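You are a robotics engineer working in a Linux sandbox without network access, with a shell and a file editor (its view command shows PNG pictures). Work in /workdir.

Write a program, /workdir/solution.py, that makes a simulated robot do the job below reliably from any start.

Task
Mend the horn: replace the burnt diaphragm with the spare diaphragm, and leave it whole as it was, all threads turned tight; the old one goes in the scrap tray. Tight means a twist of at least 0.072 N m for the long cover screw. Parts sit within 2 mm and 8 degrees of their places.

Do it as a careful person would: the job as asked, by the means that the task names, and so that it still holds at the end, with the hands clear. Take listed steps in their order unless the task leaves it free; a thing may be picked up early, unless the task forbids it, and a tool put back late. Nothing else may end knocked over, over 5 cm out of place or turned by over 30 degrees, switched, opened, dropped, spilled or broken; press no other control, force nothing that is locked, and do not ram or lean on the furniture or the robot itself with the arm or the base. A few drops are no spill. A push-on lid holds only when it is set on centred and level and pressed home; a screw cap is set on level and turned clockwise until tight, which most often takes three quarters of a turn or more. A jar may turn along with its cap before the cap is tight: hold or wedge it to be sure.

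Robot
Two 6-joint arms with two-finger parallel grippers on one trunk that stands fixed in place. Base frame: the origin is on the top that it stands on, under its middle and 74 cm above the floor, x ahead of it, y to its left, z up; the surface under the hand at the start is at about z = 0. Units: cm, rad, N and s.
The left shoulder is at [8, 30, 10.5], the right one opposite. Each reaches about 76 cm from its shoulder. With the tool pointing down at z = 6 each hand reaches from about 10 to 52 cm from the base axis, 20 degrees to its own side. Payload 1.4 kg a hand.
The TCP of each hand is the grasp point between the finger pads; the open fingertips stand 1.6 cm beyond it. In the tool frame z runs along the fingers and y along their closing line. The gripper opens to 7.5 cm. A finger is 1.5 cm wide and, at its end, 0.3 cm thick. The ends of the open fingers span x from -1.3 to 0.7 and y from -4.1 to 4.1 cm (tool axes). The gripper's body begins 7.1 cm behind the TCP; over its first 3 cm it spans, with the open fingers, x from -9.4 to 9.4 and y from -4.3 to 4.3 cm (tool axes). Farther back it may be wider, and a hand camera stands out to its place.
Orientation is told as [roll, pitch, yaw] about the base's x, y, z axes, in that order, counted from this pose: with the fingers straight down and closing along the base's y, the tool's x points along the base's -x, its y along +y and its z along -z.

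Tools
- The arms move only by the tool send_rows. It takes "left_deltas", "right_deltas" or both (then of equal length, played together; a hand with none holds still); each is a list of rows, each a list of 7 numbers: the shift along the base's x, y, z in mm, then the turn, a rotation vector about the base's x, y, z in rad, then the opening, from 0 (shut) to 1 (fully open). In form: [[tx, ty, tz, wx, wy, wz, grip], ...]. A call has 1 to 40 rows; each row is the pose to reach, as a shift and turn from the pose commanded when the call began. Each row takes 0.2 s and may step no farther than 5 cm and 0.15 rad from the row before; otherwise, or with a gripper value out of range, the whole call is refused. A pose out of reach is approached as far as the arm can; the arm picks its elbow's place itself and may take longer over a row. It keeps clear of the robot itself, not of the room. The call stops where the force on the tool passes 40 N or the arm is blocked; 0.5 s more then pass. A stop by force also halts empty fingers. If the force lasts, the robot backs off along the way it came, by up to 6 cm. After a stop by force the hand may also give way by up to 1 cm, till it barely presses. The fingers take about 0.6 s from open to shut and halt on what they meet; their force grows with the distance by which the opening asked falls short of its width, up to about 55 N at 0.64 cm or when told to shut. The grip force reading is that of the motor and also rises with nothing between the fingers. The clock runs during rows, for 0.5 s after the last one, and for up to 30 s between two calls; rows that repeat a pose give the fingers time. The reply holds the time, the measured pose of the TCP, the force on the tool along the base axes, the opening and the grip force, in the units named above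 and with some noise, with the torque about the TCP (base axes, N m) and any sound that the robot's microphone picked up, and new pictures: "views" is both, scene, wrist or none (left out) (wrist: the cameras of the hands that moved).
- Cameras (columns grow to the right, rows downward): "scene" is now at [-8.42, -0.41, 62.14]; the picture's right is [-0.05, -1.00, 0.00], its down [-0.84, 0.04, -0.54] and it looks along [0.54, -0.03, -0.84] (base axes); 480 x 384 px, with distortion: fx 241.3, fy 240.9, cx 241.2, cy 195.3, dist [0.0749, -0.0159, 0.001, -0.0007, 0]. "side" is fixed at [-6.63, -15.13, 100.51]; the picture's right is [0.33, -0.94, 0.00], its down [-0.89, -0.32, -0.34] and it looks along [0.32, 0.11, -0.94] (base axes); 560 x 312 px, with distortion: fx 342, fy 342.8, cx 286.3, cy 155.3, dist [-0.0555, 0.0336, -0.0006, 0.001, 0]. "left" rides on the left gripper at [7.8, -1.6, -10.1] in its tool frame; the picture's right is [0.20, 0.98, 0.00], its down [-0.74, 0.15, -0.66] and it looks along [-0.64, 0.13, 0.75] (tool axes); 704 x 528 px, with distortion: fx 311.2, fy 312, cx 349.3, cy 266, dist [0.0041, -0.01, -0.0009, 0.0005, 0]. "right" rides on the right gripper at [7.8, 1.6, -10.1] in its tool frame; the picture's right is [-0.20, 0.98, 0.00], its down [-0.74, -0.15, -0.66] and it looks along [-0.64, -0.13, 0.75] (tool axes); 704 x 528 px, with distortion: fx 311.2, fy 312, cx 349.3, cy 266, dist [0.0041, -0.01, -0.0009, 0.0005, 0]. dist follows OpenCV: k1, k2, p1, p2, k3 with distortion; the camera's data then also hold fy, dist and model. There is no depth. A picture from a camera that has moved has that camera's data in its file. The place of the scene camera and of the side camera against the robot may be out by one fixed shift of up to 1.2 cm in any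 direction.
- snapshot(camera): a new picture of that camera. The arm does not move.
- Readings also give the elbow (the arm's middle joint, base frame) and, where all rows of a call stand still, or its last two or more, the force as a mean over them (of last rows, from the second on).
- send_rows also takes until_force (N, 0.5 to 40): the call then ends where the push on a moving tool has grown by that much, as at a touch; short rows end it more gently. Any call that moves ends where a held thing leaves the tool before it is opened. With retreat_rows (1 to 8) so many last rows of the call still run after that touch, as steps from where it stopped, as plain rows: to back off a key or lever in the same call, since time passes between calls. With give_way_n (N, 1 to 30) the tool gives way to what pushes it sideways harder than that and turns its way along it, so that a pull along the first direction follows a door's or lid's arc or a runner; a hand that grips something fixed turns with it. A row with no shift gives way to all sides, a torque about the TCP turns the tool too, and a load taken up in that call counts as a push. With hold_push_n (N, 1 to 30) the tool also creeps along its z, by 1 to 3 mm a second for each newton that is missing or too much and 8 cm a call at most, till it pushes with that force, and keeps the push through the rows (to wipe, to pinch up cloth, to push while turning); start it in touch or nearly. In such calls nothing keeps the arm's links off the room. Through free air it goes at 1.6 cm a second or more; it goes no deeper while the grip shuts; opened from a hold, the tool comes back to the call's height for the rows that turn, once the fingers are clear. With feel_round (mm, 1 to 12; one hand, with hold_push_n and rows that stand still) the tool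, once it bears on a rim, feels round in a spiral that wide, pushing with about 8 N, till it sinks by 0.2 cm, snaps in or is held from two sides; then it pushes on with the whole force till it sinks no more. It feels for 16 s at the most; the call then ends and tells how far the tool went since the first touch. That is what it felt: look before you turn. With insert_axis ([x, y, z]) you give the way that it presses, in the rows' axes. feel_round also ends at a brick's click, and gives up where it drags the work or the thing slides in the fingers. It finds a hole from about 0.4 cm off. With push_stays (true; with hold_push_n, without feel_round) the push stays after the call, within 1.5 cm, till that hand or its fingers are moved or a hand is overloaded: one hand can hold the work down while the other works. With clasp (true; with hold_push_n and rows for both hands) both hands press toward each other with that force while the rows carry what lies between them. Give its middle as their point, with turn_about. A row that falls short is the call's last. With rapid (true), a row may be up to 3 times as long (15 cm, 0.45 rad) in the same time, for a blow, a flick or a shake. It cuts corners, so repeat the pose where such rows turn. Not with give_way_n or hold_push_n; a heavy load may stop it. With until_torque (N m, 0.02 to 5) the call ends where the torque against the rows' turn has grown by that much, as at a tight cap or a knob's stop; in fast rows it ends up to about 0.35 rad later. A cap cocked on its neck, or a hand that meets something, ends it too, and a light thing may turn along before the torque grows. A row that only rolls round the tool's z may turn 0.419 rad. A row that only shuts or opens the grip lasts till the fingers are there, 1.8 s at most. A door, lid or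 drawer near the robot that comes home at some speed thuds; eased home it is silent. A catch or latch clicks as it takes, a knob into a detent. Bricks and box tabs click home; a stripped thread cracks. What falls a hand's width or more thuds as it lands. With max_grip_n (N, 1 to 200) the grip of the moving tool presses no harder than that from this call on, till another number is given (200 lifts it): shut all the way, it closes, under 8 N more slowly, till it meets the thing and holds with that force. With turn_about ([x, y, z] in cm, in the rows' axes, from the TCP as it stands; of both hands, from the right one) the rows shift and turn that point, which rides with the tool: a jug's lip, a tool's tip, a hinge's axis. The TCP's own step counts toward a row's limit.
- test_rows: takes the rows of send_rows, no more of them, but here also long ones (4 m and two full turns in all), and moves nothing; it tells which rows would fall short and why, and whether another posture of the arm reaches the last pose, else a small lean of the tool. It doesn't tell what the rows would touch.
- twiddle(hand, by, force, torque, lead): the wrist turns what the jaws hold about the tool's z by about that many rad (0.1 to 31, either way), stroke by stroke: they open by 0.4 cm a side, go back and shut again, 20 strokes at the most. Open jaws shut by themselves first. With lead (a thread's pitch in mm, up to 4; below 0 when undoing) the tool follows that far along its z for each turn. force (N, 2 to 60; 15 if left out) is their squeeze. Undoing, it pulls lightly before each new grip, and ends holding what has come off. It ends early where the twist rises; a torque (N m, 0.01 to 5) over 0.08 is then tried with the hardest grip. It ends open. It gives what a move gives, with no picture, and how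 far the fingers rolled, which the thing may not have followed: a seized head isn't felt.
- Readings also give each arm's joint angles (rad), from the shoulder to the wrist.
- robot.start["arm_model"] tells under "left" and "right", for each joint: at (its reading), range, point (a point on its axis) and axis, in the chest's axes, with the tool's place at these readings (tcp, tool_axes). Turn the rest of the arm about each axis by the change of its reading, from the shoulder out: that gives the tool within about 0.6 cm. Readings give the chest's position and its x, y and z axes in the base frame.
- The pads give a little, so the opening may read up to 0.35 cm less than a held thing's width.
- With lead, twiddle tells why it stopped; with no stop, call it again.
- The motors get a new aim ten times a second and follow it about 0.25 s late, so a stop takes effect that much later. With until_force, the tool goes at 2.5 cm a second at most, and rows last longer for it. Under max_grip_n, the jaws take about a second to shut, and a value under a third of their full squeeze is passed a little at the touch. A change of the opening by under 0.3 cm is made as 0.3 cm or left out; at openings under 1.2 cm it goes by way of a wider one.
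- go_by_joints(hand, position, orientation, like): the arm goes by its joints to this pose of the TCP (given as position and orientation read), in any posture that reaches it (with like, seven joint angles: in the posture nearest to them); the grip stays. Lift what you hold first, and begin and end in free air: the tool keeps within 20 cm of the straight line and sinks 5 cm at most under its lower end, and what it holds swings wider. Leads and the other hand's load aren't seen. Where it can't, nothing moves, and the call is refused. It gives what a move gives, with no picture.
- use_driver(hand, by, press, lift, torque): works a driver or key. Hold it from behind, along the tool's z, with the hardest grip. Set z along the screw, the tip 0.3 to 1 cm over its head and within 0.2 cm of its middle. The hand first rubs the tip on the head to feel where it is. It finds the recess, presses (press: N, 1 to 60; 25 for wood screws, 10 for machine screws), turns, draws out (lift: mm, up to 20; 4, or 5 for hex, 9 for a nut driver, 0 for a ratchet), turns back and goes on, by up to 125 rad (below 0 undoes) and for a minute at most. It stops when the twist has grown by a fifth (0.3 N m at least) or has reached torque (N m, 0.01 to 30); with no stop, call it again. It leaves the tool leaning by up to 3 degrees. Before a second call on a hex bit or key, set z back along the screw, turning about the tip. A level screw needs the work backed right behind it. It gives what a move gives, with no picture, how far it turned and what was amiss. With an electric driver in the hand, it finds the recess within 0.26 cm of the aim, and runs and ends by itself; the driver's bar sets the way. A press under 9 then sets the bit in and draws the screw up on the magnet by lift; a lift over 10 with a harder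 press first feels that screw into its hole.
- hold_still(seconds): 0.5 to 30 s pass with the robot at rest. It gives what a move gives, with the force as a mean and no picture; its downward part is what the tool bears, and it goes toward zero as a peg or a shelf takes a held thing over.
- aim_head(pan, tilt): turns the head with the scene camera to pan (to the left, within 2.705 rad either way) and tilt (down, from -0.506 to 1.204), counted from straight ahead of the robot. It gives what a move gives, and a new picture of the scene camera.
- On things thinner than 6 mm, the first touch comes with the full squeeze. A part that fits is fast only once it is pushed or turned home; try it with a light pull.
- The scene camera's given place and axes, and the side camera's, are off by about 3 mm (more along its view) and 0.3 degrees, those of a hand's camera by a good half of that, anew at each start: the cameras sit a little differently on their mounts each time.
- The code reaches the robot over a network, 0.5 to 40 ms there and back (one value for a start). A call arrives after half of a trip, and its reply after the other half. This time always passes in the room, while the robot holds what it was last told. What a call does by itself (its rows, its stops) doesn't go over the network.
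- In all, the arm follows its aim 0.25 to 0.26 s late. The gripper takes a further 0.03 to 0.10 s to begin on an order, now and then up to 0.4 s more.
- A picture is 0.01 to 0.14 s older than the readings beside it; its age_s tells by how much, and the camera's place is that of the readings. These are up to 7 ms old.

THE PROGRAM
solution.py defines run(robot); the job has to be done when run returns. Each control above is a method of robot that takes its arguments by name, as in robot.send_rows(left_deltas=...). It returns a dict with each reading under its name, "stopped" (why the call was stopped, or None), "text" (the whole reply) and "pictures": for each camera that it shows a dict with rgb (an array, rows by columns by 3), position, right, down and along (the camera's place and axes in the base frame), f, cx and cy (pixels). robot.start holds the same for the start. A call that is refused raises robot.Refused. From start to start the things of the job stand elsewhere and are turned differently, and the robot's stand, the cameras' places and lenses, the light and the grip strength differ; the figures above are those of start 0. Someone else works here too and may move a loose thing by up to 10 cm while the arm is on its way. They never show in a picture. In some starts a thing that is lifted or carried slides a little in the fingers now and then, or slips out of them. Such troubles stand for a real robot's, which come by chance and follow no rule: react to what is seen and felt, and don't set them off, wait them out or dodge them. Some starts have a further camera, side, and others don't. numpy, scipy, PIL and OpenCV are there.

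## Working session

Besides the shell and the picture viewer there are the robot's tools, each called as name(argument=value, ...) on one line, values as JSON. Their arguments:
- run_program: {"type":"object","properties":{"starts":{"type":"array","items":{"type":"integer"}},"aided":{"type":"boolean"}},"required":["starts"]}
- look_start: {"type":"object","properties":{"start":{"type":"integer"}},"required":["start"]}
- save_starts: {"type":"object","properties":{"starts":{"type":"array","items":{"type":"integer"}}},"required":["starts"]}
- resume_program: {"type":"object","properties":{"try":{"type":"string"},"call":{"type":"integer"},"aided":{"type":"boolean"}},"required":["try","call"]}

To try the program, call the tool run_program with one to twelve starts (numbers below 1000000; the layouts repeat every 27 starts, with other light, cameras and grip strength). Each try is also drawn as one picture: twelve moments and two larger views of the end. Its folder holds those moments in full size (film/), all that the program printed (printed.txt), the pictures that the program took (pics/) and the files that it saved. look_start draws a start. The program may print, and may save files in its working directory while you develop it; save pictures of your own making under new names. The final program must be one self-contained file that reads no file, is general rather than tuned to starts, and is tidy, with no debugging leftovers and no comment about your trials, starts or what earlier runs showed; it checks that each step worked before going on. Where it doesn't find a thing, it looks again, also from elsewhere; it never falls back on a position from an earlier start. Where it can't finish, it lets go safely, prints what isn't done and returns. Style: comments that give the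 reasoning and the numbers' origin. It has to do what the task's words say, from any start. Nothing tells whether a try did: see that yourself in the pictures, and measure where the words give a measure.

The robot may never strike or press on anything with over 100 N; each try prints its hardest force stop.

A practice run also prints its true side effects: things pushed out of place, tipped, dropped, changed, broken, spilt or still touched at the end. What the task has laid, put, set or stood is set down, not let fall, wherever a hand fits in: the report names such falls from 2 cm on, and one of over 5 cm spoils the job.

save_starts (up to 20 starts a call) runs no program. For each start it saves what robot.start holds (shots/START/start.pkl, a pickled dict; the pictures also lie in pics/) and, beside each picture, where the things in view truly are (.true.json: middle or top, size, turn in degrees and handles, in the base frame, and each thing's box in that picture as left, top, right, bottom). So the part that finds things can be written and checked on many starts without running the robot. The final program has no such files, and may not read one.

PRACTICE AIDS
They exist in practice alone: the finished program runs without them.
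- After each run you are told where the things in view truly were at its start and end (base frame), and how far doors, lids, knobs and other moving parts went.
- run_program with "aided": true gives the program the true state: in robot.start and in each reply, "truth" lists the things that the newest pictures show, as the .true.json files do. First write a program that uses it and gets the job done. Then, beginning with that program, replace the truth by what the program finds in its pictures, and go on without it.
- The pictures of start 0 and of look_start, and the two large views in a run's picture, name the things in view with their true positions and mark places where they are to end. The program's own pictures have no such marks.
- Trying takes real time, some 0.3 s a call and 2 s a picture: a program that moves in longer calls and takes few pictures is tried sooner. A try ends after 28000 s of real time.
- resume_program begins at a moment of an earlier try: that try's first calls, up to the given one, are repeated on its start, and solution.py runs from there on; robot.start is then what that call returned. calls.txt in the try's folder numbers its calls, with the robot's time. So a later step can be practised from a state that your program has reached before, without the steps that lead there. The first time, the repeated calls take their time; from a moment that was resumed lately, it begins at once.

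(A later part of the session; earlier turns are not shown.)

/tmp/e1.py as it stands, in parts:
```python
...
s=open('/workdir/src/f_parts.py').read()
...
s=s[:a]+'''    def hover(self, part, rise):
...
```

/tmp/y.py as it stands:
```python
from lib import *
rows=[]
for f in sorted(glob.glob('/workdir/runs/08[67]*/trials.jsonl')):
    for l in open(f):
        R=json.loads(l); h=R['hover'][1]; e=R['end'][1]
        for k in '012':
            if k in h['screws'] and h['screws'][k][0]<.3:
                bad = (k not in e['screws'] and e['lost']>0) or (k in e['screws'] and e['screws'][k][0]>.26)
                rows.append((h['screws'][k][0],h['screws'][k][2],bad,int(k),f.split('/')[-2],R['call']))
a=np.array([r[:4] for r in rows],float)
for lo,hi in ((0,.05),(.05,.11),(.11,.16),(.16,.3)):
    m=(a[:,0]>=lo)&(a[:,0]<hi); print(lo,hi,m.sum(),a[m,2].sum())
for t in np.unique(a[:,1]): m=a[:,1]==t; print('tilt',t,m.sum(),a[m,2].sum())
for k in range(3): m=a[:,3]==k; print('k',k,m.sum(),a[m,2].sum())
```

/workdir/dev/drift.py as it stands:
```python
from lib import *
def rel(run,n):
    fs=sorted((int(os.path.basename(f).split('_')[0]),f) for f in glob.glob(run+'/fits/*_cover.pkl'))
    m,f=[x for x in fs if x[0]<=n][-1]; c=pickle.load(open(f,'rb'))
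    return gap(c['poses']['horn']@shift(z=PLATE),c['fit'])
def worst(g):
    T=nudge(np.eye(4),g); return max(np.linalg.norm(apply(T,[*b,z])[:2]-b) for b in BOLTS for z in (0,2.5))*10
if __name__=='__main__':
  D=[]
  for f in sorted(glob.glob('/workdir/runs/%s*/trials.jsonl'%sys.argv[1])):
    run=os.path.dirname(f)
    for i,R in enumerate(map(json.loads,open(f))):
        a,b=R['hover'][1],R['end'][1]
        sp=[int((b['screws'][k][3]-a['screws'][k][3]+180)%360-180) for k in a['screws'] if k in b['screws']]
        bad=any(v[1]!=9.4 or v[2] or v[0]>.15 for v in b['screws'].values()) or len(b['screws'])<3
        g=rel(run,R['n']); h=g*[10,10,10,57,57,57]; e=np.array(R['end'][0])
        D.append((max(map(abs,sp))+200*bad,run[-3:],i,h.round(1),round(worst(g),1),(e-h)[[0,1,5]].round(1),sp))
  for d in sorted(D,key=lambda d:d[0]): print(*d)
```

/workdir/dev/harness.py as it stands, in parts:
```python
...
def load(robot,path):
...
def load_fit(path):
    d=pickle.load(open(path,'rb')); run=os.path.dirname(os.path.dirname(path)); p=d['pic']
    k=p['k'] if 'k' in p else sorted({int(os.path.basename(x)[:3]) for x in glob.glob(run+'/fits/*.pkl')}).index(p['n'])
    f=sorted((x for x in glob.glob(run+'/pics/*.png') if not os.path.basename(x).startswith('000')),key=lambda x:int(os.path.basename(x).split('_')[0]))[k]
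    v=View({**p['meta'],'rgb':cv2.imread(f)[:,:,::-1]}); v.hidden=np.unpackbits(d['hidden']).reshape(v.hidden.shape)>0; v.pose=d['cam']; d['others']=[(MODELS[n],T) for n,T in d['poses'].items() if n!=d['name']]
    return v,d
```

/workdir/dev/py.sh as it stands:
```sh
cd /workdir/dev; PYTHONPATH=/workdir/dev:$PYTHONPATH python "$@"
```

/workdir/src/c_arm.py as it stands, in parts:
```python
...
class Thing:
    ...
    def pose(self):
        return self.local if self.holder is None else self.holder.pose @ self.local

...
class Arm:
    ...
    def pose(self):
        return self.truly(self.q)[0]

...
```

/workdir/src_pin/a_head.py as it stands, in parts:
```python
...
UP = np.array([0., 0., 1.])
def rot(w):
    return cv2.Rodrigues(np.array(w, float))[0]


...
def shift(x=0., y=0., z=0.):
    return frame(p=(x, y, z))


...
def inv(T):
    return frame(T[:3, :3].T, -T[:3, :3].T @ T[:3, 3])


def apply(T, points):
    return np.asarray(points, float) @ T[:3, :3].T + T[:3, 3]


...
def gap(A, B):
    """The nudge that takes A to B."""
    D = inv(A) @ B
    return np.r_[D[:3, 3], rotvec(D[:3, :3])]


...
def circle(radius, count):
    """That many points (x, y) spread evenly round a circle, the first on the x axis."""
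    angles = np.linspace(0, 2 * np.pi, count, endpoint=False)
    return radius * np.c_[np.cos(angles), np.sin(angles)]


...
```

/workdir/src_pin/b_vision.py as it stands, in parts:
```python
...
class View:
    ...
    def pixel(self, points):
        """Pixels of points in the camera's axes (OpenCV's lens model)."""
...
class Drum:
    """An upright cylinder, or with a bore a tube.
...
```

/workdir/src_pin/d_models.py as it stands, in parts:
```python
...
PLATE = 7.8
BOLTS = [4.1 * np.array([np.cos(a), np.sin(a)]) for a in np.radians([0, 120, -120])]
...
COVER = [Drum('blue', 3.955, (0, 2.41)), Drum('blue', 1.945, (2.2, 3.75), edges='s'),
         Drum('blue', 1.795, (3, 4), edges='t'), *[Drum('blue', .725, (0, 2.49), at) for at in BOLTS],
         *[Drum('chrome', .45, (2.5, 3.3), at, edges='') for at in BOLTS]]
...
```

```bash
cd /workdir && cat dev/uv.py; cat >> /tmp/y.py <<'E'
print(np.unique(a[:,0],return_counts=True))
for r in rows:
    if r[2]: print(r)
E
bash dev/py.sh /tmp/y.py | tail -22; head -c 900 runs/087_start300/trials.jsonl; python - <<'E'
import pickle,glob
import sys; sys.path.insert(0,'/workdir/dev')
f=sorted(glob.glob('/workdir/runs/087_start300/fits/*cover.pkl'))[10]
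d=pickle.load(open(f,'rb'))
for t in d['truth']:
    if 'screw' in t['name'] and 'long' in t['name'] or 'horn' in t['name'] or 'cover' in t['name']: print(t)
E
```

```text
from lib import *
from drift import rel
def rows(pref):
  D=[]
  for f in sorted(glob.glob('/workdir/runs/%s*/trials.jsonl'%pref)):
    run=os.path.dirname(f)
    for i,R in enumerate(map(json.loads,open(f))):
        a,b=R['hover'][1],R['end'][1]
        sp={k:int((b['screws'][k][3]-a['screws'][k][3]+180)%360-180) for k in a['screws'] if k in b['screws']}
        g=rel(run,R['n']); h=g*[10,10,10,57,57,57]; e=np.array(R['end'][0]); Q=rot(-R.get('heading',-1.)*UP)
        bad=''.join(' !%s%s'%(k,v[:3]) for k,v in b['screws'].items() if v[1]!=9.4 or v[2] or v[0]>.17)+' LOST'*(len(b['screws'])<3)
        D.append(dict(run=run,i=i,n=R['n'],uv=(Q@h[:3]),h=h,e=e,euv=Q@e[:3],sp=sp,bad=bad,R=R))
  return D
if __name__=='__main__':
  for d in sorted(rows(sys.argv[1]),key=lambda d:d['uv'][0]):
    print(d['run'][-3:],d['n'],' '.join('%.1f'%x for x in [*d['uv'],d['h'][5]]),'>',' '.join('%.1f'%x for x in [*d['euv'],d['e'][5]]),'|',*d['sp'].values(),d['bad'].replace(', ',' '))
tilt 2.0 23 1.0
tilt 3.0 4 0.0
tilt 5.0 2 0.0
k 0 40 2.0
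k 1 135 4.0
k 2 133 9.0
(array([0.  , 0.07, 0.1 , 0.14, 0.16, 0.2 , 0.21, 0.22, 0.25, 0.26, 0.28, 0.29]), array([  5, 136,  19,   9,  93,   1,  27,   5,   4,   2,   1,   6]))
(0.07, 1, True, 1, '086_start113', 254)
(0.16, 1, True, 2, '086_start113', 254)
(0.21, 0, True, 2, '086_start300', 431)
(0.16, 0, True, 1, '086_start304', 243)
(0.16, 0, True, 2, '086_start304', 243)
(0.21, 0, True, 2, '086_start307', 299)
(0.16, 0, True, 2, '086_start308', 257)
(0.21, 0, True, 2, '087_start113', 855)
(0.14, 0, True, 0, '087_start300', 414)
(0.07, 0, True, 2, '087_start302', 294)
(0.16, 0, True, 2, '087_start303', 478)
(0.16, 0, True, 2, '087_start303', 748)
(0.21, 0, True, 1, '087_start303', 1308)
(0.22, 2, True, 0, '087_start305', 718)
(0.29, 1, True, 1, '087_start305', 1221)
{"n": 196, "uv": [0.12414243830412773, -0.00044084404557018925], "heading": -1.0157736083619244, "hover": [[0.0, 0.0, 0.0, 0.0, 0.0, -0.0], {"cover": [0.06, -0.1, 1.0, 0, 0.0], "screws": {"0": [0.14, 10.0, 0, 154.0], "1": [0.16, 10.0, 0, -135.0], "2": [0.21, 10.0, 0, 89.0]}, "lost": 0}], "end": [[-0.2, -0.5, -0.0, 0.2, 0.2, 0.4], {"cover": [-0.04, 0.0, 0.0, 0, 0.0], "screws": {"0": [0.0, 9.4, 0, 169.0], "1": [0.07, 9.4, 0, -132.0], "2": [0.07, 9.4, 0, 71.0]}, "lost": 0}], "call": 203}
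{"n": 268, "uv": [0.12117660547162912, 0.035621698168737975], "heading": -1.0126047233947282, "hover": [[0.0, 0.0, 0.0, -0.0, -0.0, 0.1], {"cover": [0.16, 0.0, 0.8, 0, 0.0], "screws": {"0": [0.14, 9.8, 0, 168.0], "1": [0.07, 9.8, 0, -135.0], "2": [0.16, 9.8, 0, 73.0]}, "lost": 0}], "end": [[0.0, -0.5, -0.2, 0.4, 0.3, -0.8], {"cover": [0.06, 0.0, 0.0, 0, -1.0], "screws": {"0": [0.0, 9.4, 0, -116.0], "1": [0.{'name': 'blue driver cover', 'centre': [13.0, -7.1, 2.0], 'size': [8.6, 8.7, 4.0], 'yaw': -110.0, 'tilt': 0, 'foot_top_z': [0.0, 4.0]}
{'name': 'long cover screw', 'centre': [16.5, -8.4, 1.7], 'size': [0.9, 0.9, 3.4], 'yaw': 134.0, 'tilt': 0, 'foot_top_z': [0.0, 3.4]}
{'name': 'long cover screw', 'centre': [11.9, -3.0, 1.7], 'size': [0.9, 0.9, 3.4], 'yaw': -155.0, 'tilt': 0, 'foot_top_z': [0.0, 3.4]}
{'name': 'long cover screw', 'centre': [9.5, -9.7, 1.7], 'size': [0.9, 0.9, 3.4], 'yaw': 69.0, 'tilt': 0, 'foot_top_z': [0.0, 3.4]}
{'name': 'speaker horn', 'centre': [32.8, -15.0, 4.2], 'size': [16.0, 12.0, 8.3], 'yaw': -90.0, 'tilt': 0, 'foot_top_z': [0.0, 8.3]}
```

```bash
cd /workdir && cat dev/drift.py | head -20; cat > /tmp/x.py <<'E'
from harness import *
def lastfit(run,n):
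    ns=sorted(int(os.path.basename(f).split('_')[0]) for f in glob.glob('/workdir/runs/%s/fits/*_cover.pkl'%run))
    return '/workdir/runs/%s/fits/%03d_cover.pkl'%(run,max(k for k in ns if k<=n))
rows=[]
for run in ['087_start113','087_start114','087_start115','087_start300','087_start302','087_start303','087_start304','087_start305']:
    R=[json.loads(l) for l in open('/workdir/runs/%s/trials.jsonl'%run)][0]
    row=[]
    for n in (R['n'],R['call']):
        v,d=load_fit(lastfit(run,n))
        if run.endswith('113') and n==R['n']: cv2.imwrite('/workdir/v/b.png',v.rgb[:,:,::-1].clip(0,255).astype(np.uint8))
        for b in BOLTS:
            P=apply(d['fit'],[*b,2.9]); u=v.pixel(P[None])[0]; s=311/P[2]*1.1
            M=np.array([[70/s,0,70-u[0]*70/s],[0,70/s,70-u[1]*70/s]]); row.append(cv2.warpAffine(np.ascontiguousarray(v.rgb[:,:,::-1]),M,(140,140),flags=cv2.INTER_CUBIC))
    rows.append(np.vstack(row))
cv2.imwrite('/workdir/v/a.png',np.hstack(rows).clip(0,255).astype(np.uint8))
E
bash dev/py.sh /tmp/x.py
```

```text
from lib import *
def rel(run,n):
    fs=sorted((int(os.path.basename(f).split('_')[0]),f) for f in glob.glob(run+'/fits/*_cover.pkl'))
    m,f=[x for x in fs if x[0]<=n][-1]; c=pickle.load(open(f,'rb'))
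    return gap(c['poses']['horn']@shift(z=PLATE),c['fit'])
def worst(g):
    T=nudge(np.eye(4),g); return max(np.linalg.norm(apply(T,[*b,z])[:2]-b) for b in BOLTS for z in (0,2.5))*10
if __name__=='__main__':
  D=[]
  for f in sorted(glob.glob('/workdir/runs/%s*/trials.jsonl'%sys.argv[1])):
    run=os.path.dirname(f)
    for i,R in enumerate(map(json.loads,open(f))):
        a,b=R['hover'][1],R['end'][1]
        sp=[int((b['screws'][k][3]-a['screws'][k][3]+180)%360-180) for k in a['screws'] if k in b['screws']]
        bad=any(v[1]!=9.4 or v[2] or v[0]>.15 for v in b['screws'].values()) or len(b['screws'])<3
        g=rel(run,R['n']); h=g*[10,10,10,57,57,57]; e=np.array(R['end'][0])
        D.append((max(map(abs,sp))+200*bad,run[-3:],i,h.round(1),round(worst(g),1),(e-h)[[0,1,5]].round(1),sp))
  for d in sorted(D,key=lambda d:d[0]): print(*d)Traceback (most recent call last):
  File "/tmp/x.py", line 7, in <module>
    R=[json.loads(l) for l in open('/workdir/runs/%s/trials.jsonl'%run)][0]
                              ~~~~^^^^^^^^^^^^^^^^^^^^^^^^^^^^^^^^^^^^^
FileNotFoundError: [Errno 2] No such file or directory: '/workdir/runs/087_start304/trials.jsonl'
```

View /workdir/v/a.png

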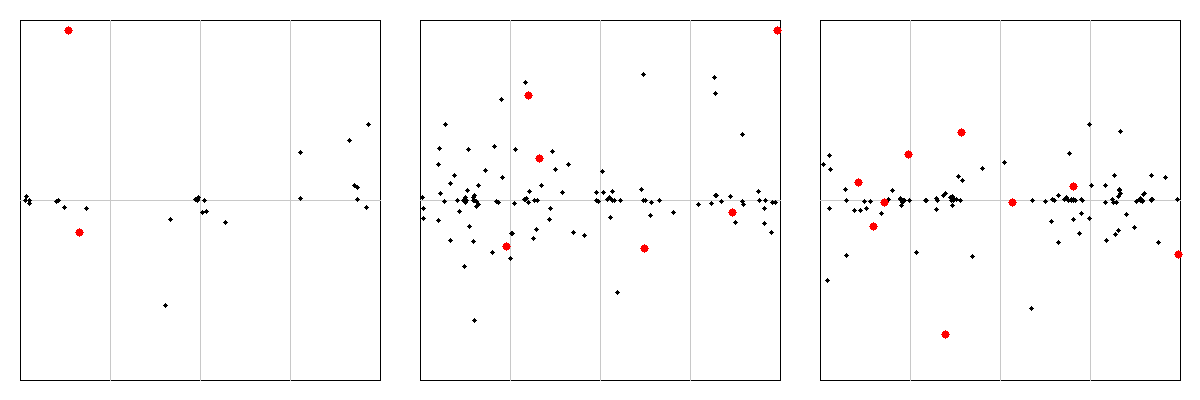

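View /workdir/v/b.png

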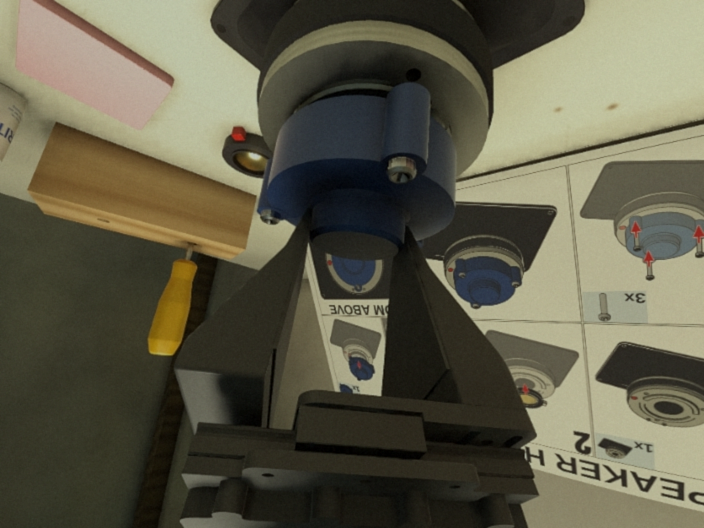

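```bash
cd /workdir && sed -i "s/'087_start304'/'087_start306'/" /tmp/x.py && rm v/a.png && bash dev/py.sh /tmp/x.py && ls v/a.png
```

```text
v/a.png
```

View /workdir/v/a.png

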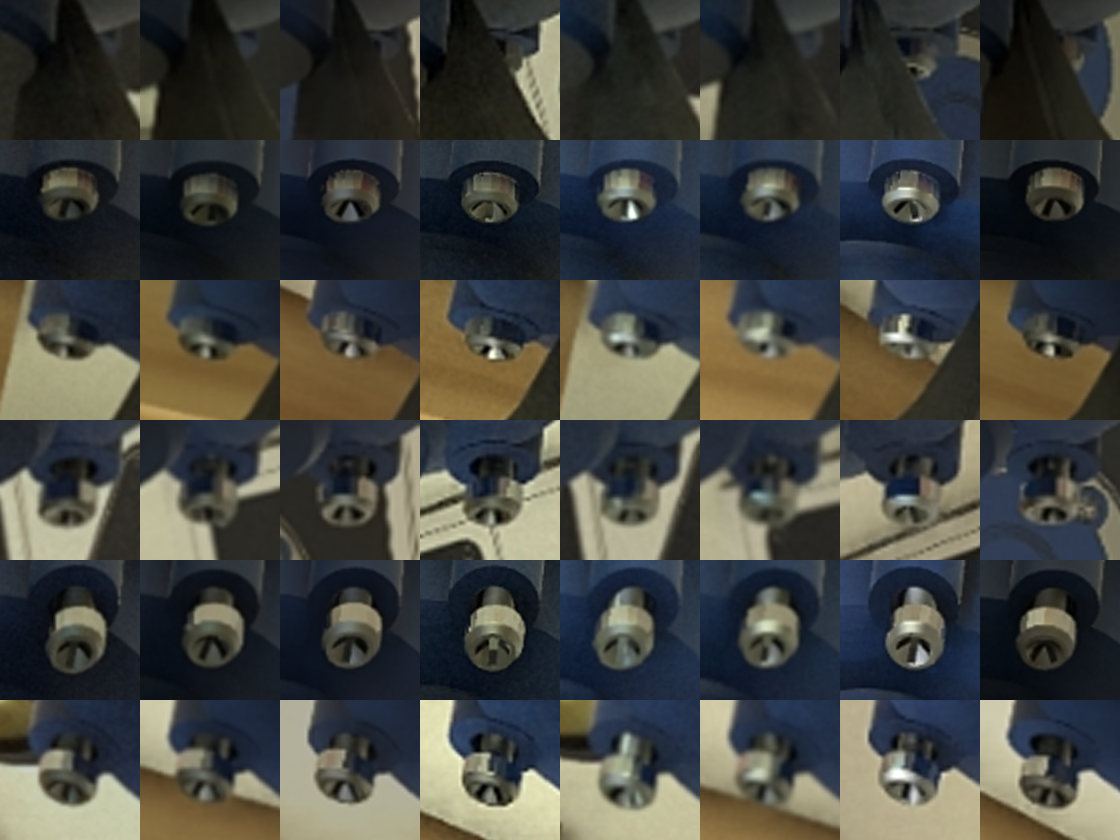

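```bash
cd /workdir && cat > dev/heads.py <<'E'
from harness import *
def lastfit(run,n):
    ns=sorted(int(os.path.basename(f).split('_')[0]) for f in glob.glob('%s/fits/*_cover.pkl'%run))
    return '%s/fits/%03d_cover.pkl'%(run,max(k for k in ns if k<=n))
HEAD=[Drum('bright',.45,(0,.3),edges='tbs',step=.05),Drum('bright',.36,(.3,.4),edges='t',step=.05)]
def head(v,T,k,z=2.5,sd=.1,sz=.01):
    g=T@shift(*BOLTS[k],z); F=_F(v,HEAD,g,np.diag(np.array([sd,sd,sz,.001,.001,.001])**2),[(COVER[:6],T)])
    return gap(g,F.pose)[:3],F
import harness; _F=harness._Fit
def crop(v,T,k,F=None,z=2.9,half=1.1,n=140):
    P=apply(T,[*BOLTS[k],z]); u=v.pixel(P[None])[0]; s=311/P[2]*half; a=n/2/s
    M=np.array([[a,0,n/2-u[0]*a],[0,a,n/2-u[1]*a]]); im=cv2.warpAffine(np.ascontiguousarray(v.rgb[:,:,::-1]),M,(n,n),flags=cv2.INTER_CUBIC).clip(0,255).astype(np.uint8)
    if F is not None and hasattr(F,'points'):
        for p,g in zip(v.pixel(apply(F.pose,F.points)),F.good): cv2.circle(im,tuple(((p-u)*a+n/2).round().astype(int)),1,(0,255,0) if g else (0,0,255),-1)
    return im
if __name__=='__main__':
    D=[]; ims=[]
    for f in sorted(glob.glob('/workdir/runs/08[67]*/trials.jsonl')):
        run=os.path.dirname(f)
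        for i,R in enumerate(map(json.loads,open(f))):
            v,d=load_fit(lastfit(run,R['n'])); T=d['fit']; H=d['poses']['horn']; e=R['end'][1]; row=[]
            for k in (1,2):
                o,F=head(v,T,k); hole=(inv(H)@F.pose)[:2,3]-BOLTS[k]; s=e['screws'].get(str(k)); h=R['hover'][1]['screws'].get(str(k))
                D.append(dict(run=run,i=i,n=R['n'],k=k,lug=o[:2],hole=hole,share=F.share,bad=(s is None or s[0]>.26),was=h and h[0],spin=s and h and (s[3]-h[3]+180)%360-180,cover=gap(H@shift(z=PLATE),T),heading=R.get('heading',-1.))); row.append(crop(v,T,k,F))
            if i==0: ims.append(np.vstack(row))
    pickle.dump(D,open('/tmp/heads.pkl','wb'))
    cv2.imwrite('/workdir/v/a.png',np.vstack([np.hstack(ims[:8]),np.hstack(ims[8:16])]))
E
bash dev/py.sh /workdir/dev/heads.py; cat > /tmp/y.py <<'E'
from lib import *
D=pickle.load(open('/tmp/heads.pkl','rb')); im=np.full((800,1200,3),255,np.uint8)
for c,key in enumerate(('lug','hole','cover')):
  for r,k in enumerate((1,2)):
    o=np.array([200+400*c,200+400*r])
    for R in (1,2): cv2.circle(im,tuple(o),R*70,(200,200,200))
    for d in D:
        if d['k']==k and d['was'] is not None and d['was']<.3:
            p=(rot(-d['heading']*UP)[:2,:2]@d[key][:2])*700*[1,-1]+o
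            cv2.circle(im,tuple(p.astype(int)),5 if d['bad'] else 2,(0,0,255) if d['bad'] else (255,0,0) if d['i']==0 else (0,160,255) if abs(d['spin'] or 0)>40 else (0,0,0),-1)
cv2.imwrite('/workdir/v/b.png',im)
E
bash dev/py.sh /tmp/y.py
```

```text
(no output)
```

View /workdir/v/a.png

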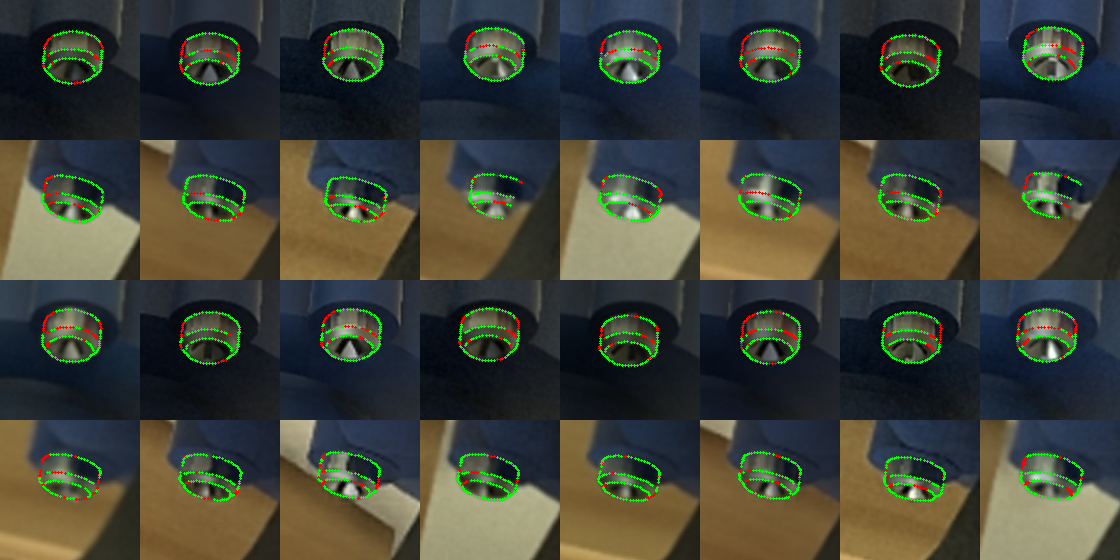

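View /workdir/v/b.png

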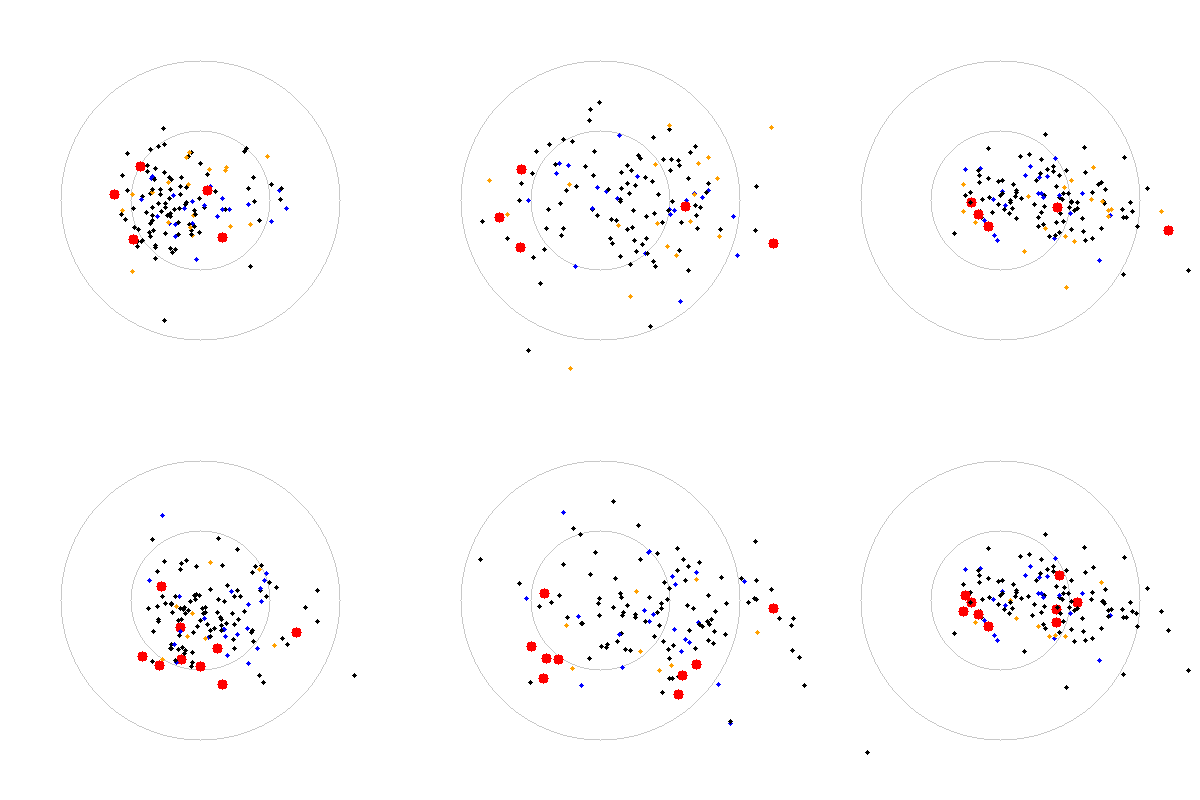

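```bash
cd /workdir && cat > /tmp/y.py <<'E'
from heads import *
# follow the heads through the first pass of each run
for f in sorted(glob.glob('/workdir/runs/087*/trials.jsonl'))[:5]:
    run=os.path.dirname(f); R=json.loads(open(f).readline()); print(run)
    ns=sorted(int(os.path.basename(x).split('_')[0]) for x in glob.glob('%s/fits/*_cover.pkl'%run))
    for n in ns:
        if n>R['call']: break
        v,d=load_fit('%s/fits/%03d_cover.pkl'%(run,n)); T=d['fit']; z=(v.pose@T)[2,3]; held=d['width']<4.3
        hz=2.5 if held else 3.0 if z<2 else 2.9
        out=''
        for k in range(3):
            o,F=head(v,T,k,hz); out+=' | %5.1f %5.1f %.2f'%(o[0]*10,o[1]*10,F.share) if F.count>25 else ' | '+' '*16
        print(n,'H' if held else ' ','%4.1f'%z,out)
E
bash dev/py.sh /tmp/y.py
```

```text
/workdir/runs/087_start113
141    7.8  |   0.2   0.7 0.79 |   0.3   0.2 0.75 |   0.3   0.2 0.88
143    7.8  |   0.1   0.8 0.70 |   0.3   0.1 0.78 |   0.3   0.3 0.91
145    7.8  |   0.3   0.8 0.87 |   0.3   0.1 0.85 |   0.3   0.3 0.91
153 H  9.3  |                  |   0.6  -0.7 0.75 |   0.5  -1.2 0.84
157 H 12.1  |                  |   0.8  -0.8 0.66 |   0.3  -1.2 0.90
159 H  4.2  |                  |   0.5  -0.7 0.75 |  -0.1  -0.9 0.81
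169   -0.1  |   0.7  -0.7 0.82 |   0.6  -0.7 0.87 |   0.6  -1.2 0.95
172    0.0  |   1.0  -0.8 0.84 |   0.6  -0.5 0.80 |   0.4  -1.0 0.68
176    0.0  |   0.8  -0.7 0.89 |   0.6  -0.6 0.77 |   0.6  -1.0 0.88
178    0.0  |   1.0  -0.7 0.79 |   0.8  -0.7 0.88 |   0.6  -1.0 0.86
180   -0.0  |                  |   0.6  -0.6 0.83 |   0.7  -0.8 0.88
188 H  2.9  |                  |  -0.6  -0.0 0.85 |  -0.5  -0.6 0.89
190 H 13.0  |                  |  -0.5   0.1 0.75 |  -0.5  -0.9 0.92
192 H 10.2  |                  |  -2.5   1.1 0.54 |  -0.4  -0.7 0.87
194 H  9.0  |                  |  -2.6   1.0 0.52 |  -0.4  -0.8 0.87
197 H  8.7  |                  |  -0.6  -0.1 0.76 |  -0.4  -0.8 0.86
202    7.8  |   0.5  -0.6 0.79 |   0.9   0.5 0.74 |  -0.3   0.3 0.93
/workdir/runs/087_start114
156    8.0  |   0.1   0.6 0.77 |   0.3   0.4 0.81 |   0.2  -0.1 0.86
158    7.8  |   0.3   0.4 0.87 |   0.3   0.4 0.78 |   0.1   0.0 0.91
160    7.8  |                  |   0.3   0.4 0.84 |   0.5   0.4 0.91
167 H  9.4  |                  |   0.4  -0.6 0.85 |   0.2  -1.0 0.87
171 H 12.2  |                  |   0.6  -0.6 0.81 |  -0.1  -0.8 0.84
173 H  4.2  |                  |   0.1  -0.5 0.75 |  -0.1  -0.7 0.75
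183    0.1  |  -0.3  -1.0 0.83 |  -0.3  -0.8 0.93 |  -0.6  -1.0 0.91
186    0.0  |  -0.2  -1.0 0.62 |  -0.3  -0.6 0.79 |  -0.6  -0.9 0.74
189    0.0  |  -0.4  -1.0 0.81 |  -0.4  -0.8 0.84 |  -0.6  -1.0 0.84
191   -0.0  |  -0.4  -0.8 0.85 |  -0.5  -0.8 0.83 |  -0.5  -0.9 0.91
193   -0.0  |   0.0  -0.9 0.78 |  -0.3  -0.8 0.94 |  -0.6  -0.7 0.95
200 H  3.0  |                  |   0.6  -0.7 0.81 |   0.4  -0.2 0.78
207   -0.7  |   0.2  -0.8 0.30 |                  |  -0.2  -0.6 0.23
209   -0.1  |   0.4  -0.2 0.69 |   0.3  -1.2 0.80 |  -0.6   0.7 0.84
211    0.1  |   1.6  -0.2 0.83 |   0.7  -1.1 0.78 |  -0.9   0.6 0.64
216    0.1  |   0.7   0.0 0.67 |   0.6  -1.0 0.71 |  -0.8   0.5 0.62
219    0.1  |   1.6   0.4 0.75 |   0.6  -1.5 0.66 |  -0.7   0.7 0.93
221    0.0  |   0.8   0.7 0.73 |   0.7  -1.5 0.73 |  -0.7   0.8 0.87
223    0.0  |                  |   0.7  -1.6 0.69 |  -0.4   0.3 0.70
231 H  2.8  |                  |   0.6  -1.0 0.81 |   0.1  -1.3 0.89
233 H 12.7  |                  |   0.7  -1.1 0.72 |  -0.1  -1.2 0.93
235 H 10.2  |                  |   0.7  -1.1 0.76 |  -0.1  -1.2 0.91
237 H  9.1  |                  |   0.7  -1.1 0.80 |  -0.0  -1.1 0.90
243 H  8.8  |                  |   0.7  -1.0 0.80 |  -0.0  -1.1 0.89
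249    7.8  |  -0.3   0.1 0.72 |  -0.2   0.9 0.78 |  -0.9   0.2 0.86
/workdir/runs/087_start115
134    7.8  |   0.9  -0.2 0.80 |   0.4   0.1 0.74 |   0.2  -0.2 0.93
136    7.8  |   0.5  -0.3 0.76 |   0.4   0.1 0.77 |   0.2  -0.1 0.91
138    7.8  |                  |   0.3   0.1 0.75 |   0.1   0.0 0.84
146 H  9.2  |                  |   0.3  -0.6 0.66 |   0.6  -1.2 0.84
150 H 11.9  |                  |   0.6  -0.6 0.63 |   0.3  -1.0 0.84
152 H  4.6  |                  |   0.4  -0.6 0.79 |   0.4  -0.8 0.74
161   -0.6  |   0.9  -1.0 0.94 |   0.4  -0.9 0.84 |   0.5  -1.0 0.88
164   -0.1  |   0.9  -0.8 0.77 |   0.2  -0.7 0.60 |   0.3  -0.9 0.77
167    0.2  |   1.0  -1.0 0.90 |   0.4  -0.9 0.81 |   0.5  -1.0 0.93
169   -0.0  |   1.0  -0.9 0.90 |   0.4  -0.9 0.83 |   0.6  -1.2 0.88
171   -0.0  |                  |   0.4  -0.9 0.84 |   0.6  -0.8 0.90
178 H  2.9  |                  |  -0.1  -0.0 0.78 |  -0.3   0.0 0.82
180 H 12.9  |                  |   0.1  -0.3 0.73 |  -0.5  -0.1 0.86
182 H 10.1  |                  |  -0.0  -0.3 0.70 |  -0.5  -0.2 0.88
184 H  9.1  |                  |   0.2  -0.3 0.70 |  -0.6  -0.0 0.89
187 H  8.8  |                  |   0.1  -0.3 0.71 |  -0.5  -0.1 0.88
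193    7.8  |   0.0  -0.6 0.85 |  -0.3   0.5 0.72 |  -0.8   0.1 0.90
/workdir/runs/087_start300
139    7.8  |   0.2   0.2 0.75 |   0.4   0.1 0.84 |   0.2  -0.2 0.98
141    7.8  |   0.4  -0.3 0.90 |   0.3   0.2 0.84 |   0.0  -0.2 0.85
143    7.8  |                  |   0.3   0.2 0.75 |                 
152 H  9.1  |                  |  -0.5   0.3 0.83 |   0.7  -0.7 0.83
156 H 11.9  |                  |  -0.6   0.2 0.89 |   0.5  -0.6 0.77
158 H  4.3  |                  |  -0.6   0.3 0.75 |   0.7  -0.5 0.81
168   -0.2  |   0.7  -0.2 0.91 |   0.2  -0.5 0.75 |   0.8  -0.9 0.92
171    0.0  |   0.9  -0.5 0.84 |   0.2  -0.6 0.75 |   0.6  -1.0 0.93
175   -0.0  |   0.9  -0.3 0.92 |  -0.5  -1.3 0.55 |   0.7  -0.9 0.93
177   -0.0  |   1.0  -0.4 0.82 |   0.2  -0.8 0.87 |   0.7  -0.8 0.94
179    0.0  |                  |   0.4  -0.8 0.90 |                 
185 H  2.9  |                  |   0.1  -0.4 0.80 |   0.5  -0.4 0.78
187 H 12.8  |                  |   0.2  -0.2 0.76 |   0.6  -0.7 0.80
189 H 10.0  |                  |   0.2  -0.4 0.71 |   0.5  -0.6 0.83
191 H  9.0  |                  |   0.2  -0.3 0.78 |   0.6  -0.5 0.85
196 H  8.7  |                  |   0.2  -0.3 0.79 |   0.6  -0.6 0.88
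202    7.8  |   0.4   0.3 0.75 |   0.5   0.6 0.89 |   0.2   0.4 0.94
/workdir/runs/087_start302
163    7.9  |  -0.1  -0.1 0.83 |  -0.3  -0.3 0.75 |   0.4  -0.1 0.80
165    7.8  |   0.1   0.0 0.91 |  -0.5  -0.2 0.75 |   0.2   0.1 0.83
167    7.8  |  -0.5  -0.1 0.76 |  -0.4  -0.2 0.78 |   0.5  -0.4 0.97
174 H  9.4  |                  |  -0.2  -0.7 0.66 |   0.5  -0.7 0.81
178 H 12.0  |                  |  -0.1  -0.6 0.68 |   0.4  -0.9 0.80
180 H  4.1  |                  |  -0.8   0.5 0.64 |  -0.6   0.3 0.76
190    0.1  |  -0.1  -0.3 0.85 |   0.0  -0.7 0.74 |   0.3  -0.5 0.81
193    0.0  |  -0.0  -0.5 0.81 |   0.2  -0.3 0.75 |   0.3  -0.4 0.79
197    0.0  |  -0.0  -0.4 0.81 |  -0.1  -0.6 0.72 |   0.2  -0.5 0.77
199   -0.0  |   0.1  -0.5 0.84 |  -0.0  -0.7 0.74 |   0.3  -0.6 0.87
201   -0.0  |   0.5  -0.4 0.93 |   0.3  -0.8 0.75 |   0.3  -0.3 0.95
208 H  3.0  |                  |  -0.4  -0.7 0.69 |  -0.2  -0.4 0.74
210 H 13.0  |                  |  -0.7  -0.5 0.70 |  -0.1  -0.3 0.86
212 H 10.2  |                  |  -0.7  -0.5 0.72 |  -0.2  -0.2 0.84
214 H  9.3  |                  |  -0.7  -0.5 0.69 |  -0.2  -0.2 0.79
218 H  8.7  |                  |  -0.7  -0.5 0.67 |  -0.2  -0.2 0.83
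224    7.8  |   0.1   0.1 0.80 |  -0.6  -0.7 0.76 |   0.4  -0.9 0.77
```

```bash
cd /workdir && ls runs/*/trials.jsonl | cut -d/ -f2 | cut -d_ -f1 | uniq -c; cat > /tmp/y.py <<'E'
from lib import *
out=collections.defaultdict(list)
for f in sorted(glob.glob('/workdir/runs/0*/trials.jsonl')):
    for R in map(json.loads,open(f)):
        if 'low' in R and 'hover' in R:
            try: h,l=np.array(R['hover'][0]),np.array(R['low'][0])
            except Exception: continue
            Q=rot(1.*UP); out[(f.split('/')[-2][:3],R.get('how') or R.get('method') or R.get('m'))].append(np.r_[Q@h[:3],h[5],Q@(l-h)[:3],(l-h)[5]])
for k,v in out.items():
    v=np.array(v); print(k,len(v),'\n  mean',v.mean(0).round(2),'\n  sd  ',v.std(0).round(2))
E
bash dev/py.sh /tmp/y.py
```

```text
      1 080
      1 084
     11 086
     11 087
('080', None) 1 
  mean [ 0.69  0.15 10.8   0.    0.5   0.04 -4.8   0.  ] 
  sd   [0. 0. 0. 0. 0. 0. 0. 0.]
('084', None) 2 
  mean [-0.74  0.24 10.55  0.    0.19  0.29 -4.55  0.05] 
  sd   [0.15 0.14 0.65 0.   0.44 0.13 0.45 0.05]
```

```bash
cd /workdir && sed -n 40,80p dev/exp_seat.py; cat dev/seatstat.py; ls runs | cut -d_ -f1 | uniq -c | tail -42 | tr '\n' ' '; df -h /workdir | tail -1; nproc
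```

```text
            job.sink_tip(k); ok=job.on_screw(k,.25,LOOSE-.25,LOOSE+.25); offset=np.clip(.6*(offset-job.tip_from(k)[:2]),-.2,.2)
            if ok: job.press(7,7,10,10,13,13,13,13,10,7,5)
            job.draw_tip(k)
            if ok: break
    job.park_driver()
def run(robot,variants,minutes,state=None):
    t0=time.time(); V=[globals()[v] for v in variants]; count=[int(abs(robot.start['left_position'][0])*100)]; res=[]
    def seat(job,part):
        if part is not job.cover: return seat0(job,part)
        arm,size=job.left,PARTS['cover']
        for _ in range(3):
            if job.line_up(part): break
            arm.dip(size.seat+5-part.pose[2,3]); job.inspect(job.horn,arm)
        else: raise GiveUp('line up')
        v=V[count[0]%len(V)]; count[0]+=1; R=dict(v=v.__name__,n=job.robot.n,hover=(est(job),truth(job)))
        gently=v(job,R)
        part.put(upright(size.seat*UP,yaw_of(inv(job.horn.pose)@part.pose)),np.repeat([.15,.03],3),job.horn)
        arm.let_go(size.opening,gently); arm.dip(3); seen=job.see(arm,job.horn,part); R['end']=est(job),truth(job); arm.grip(7.5)
        R['call']=job.robot.n; save(job,'t%d.pkl'%job.robot.n); res.append(R)
        with open('trials.jsonl','a') as f: f.write(json.dumps(R)+'\n')
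        return True
    seat0=Job.seat; Job.seat=seat; ccf=Job.cover_comes_free; Job.cover_comes_free=lambda job: pull(job) if res else ccf(job)
    with open('log.txt','w',buffering=1) as f, contextlib.redirect_stdout(f):
        job=load(robot,state) if state else main_(robot,last=8)
        try:
            job.persist(job.cover,job.install)
            while time.time()-t0<60*minutes and not os.path.exists('/workdir/dev/STOP'):
                job.persist(job.cover,job.install)
        except Exception as e: print('FAILED',repr(e),traceback.format_exc())
    print(len(res),[l[:100] for l in open('log.txt') if l.startswith('FAILED')])

def pull(job):
    a=job.left; c=job.cover; P=a.pose
    def note(tag):
        job.picture(job.left); L=job.robot.last; h=true_of(L,'horn'); cv=true_of(L,'cover')
        print('PULL %.1f hand %.2f Fz %s horn %s t%d y%d cover %s t%d %s'%(tag,c.pose[2,3]-PLATE,L['left_ft_force'][2],h['centre'],h['tilt'],h['yaw'],cv['centre'],cv['tilt'],[(float(s[1]),s[2],int(s[3])) for s in truth(job)['screws'].values()]))
    for F in np.arange(0,14,1.5):
        a.forces['pull']=(c.local[:3,3],F*UP); aim=a.solve(shift(z=.5)@P)
        a.send([aim+a.trim+a.strain(aim)]*3)
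        if VERBOSE: note(F)
        if c.pose[2,3]-PLATE>1.5: break
import sys,re,glob
for d in sys.argv[1:]:
    L=open(d+'/log.txt').read().split('\n'); s=''
    for i,l in enumerate(L):
        if '< line_up' in l and 'dip' in L[i+1]:
            st=[x for x in L[:i] if 'settle' in x][-1]; n=0
            for x in L[i-1::-1]:
                if '> line_up' in x: break
                n+='settle' in x
            g=lambda x:[float(v) for v in re.search(r' at \[([^]]*)\]',x).group(1).split()]
            dd=[round((b-a)*10,1) for a,b in zip(g(st),g(L[i+1]))]
            s+='\n  n%d dip%s'%(n,dd)
        m=re.search(r'sits\((\w+).*()\) (\w)\w+ \[(.*)\]',l)
        if m: v=m.group(4).split(); s+=' %s%s%s(%s)'%(m.group(1)[0],'!' if m.group(2)=='16' else '',m.group(3),','.join(v[:3]))
    print(d[5:],s)
      2 045       6 046       1 047       1 048       1 049       1 050       1 051       1 052       4 053       6 054       1 055       1 056       8 057       1 058       1 059       1 060       1 061       8 062       1 063      12 064       1 065       1 066       1 067       1 068       1 070      12 071      12 072       1 073       1 074       8 075       1 076       1 077       1 078       1 079       1 080       1 081       1 082       1 083       1 084      12 085      12 086      12 087 /dev/vda        252G  8.9G   73G  11% /
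2
```

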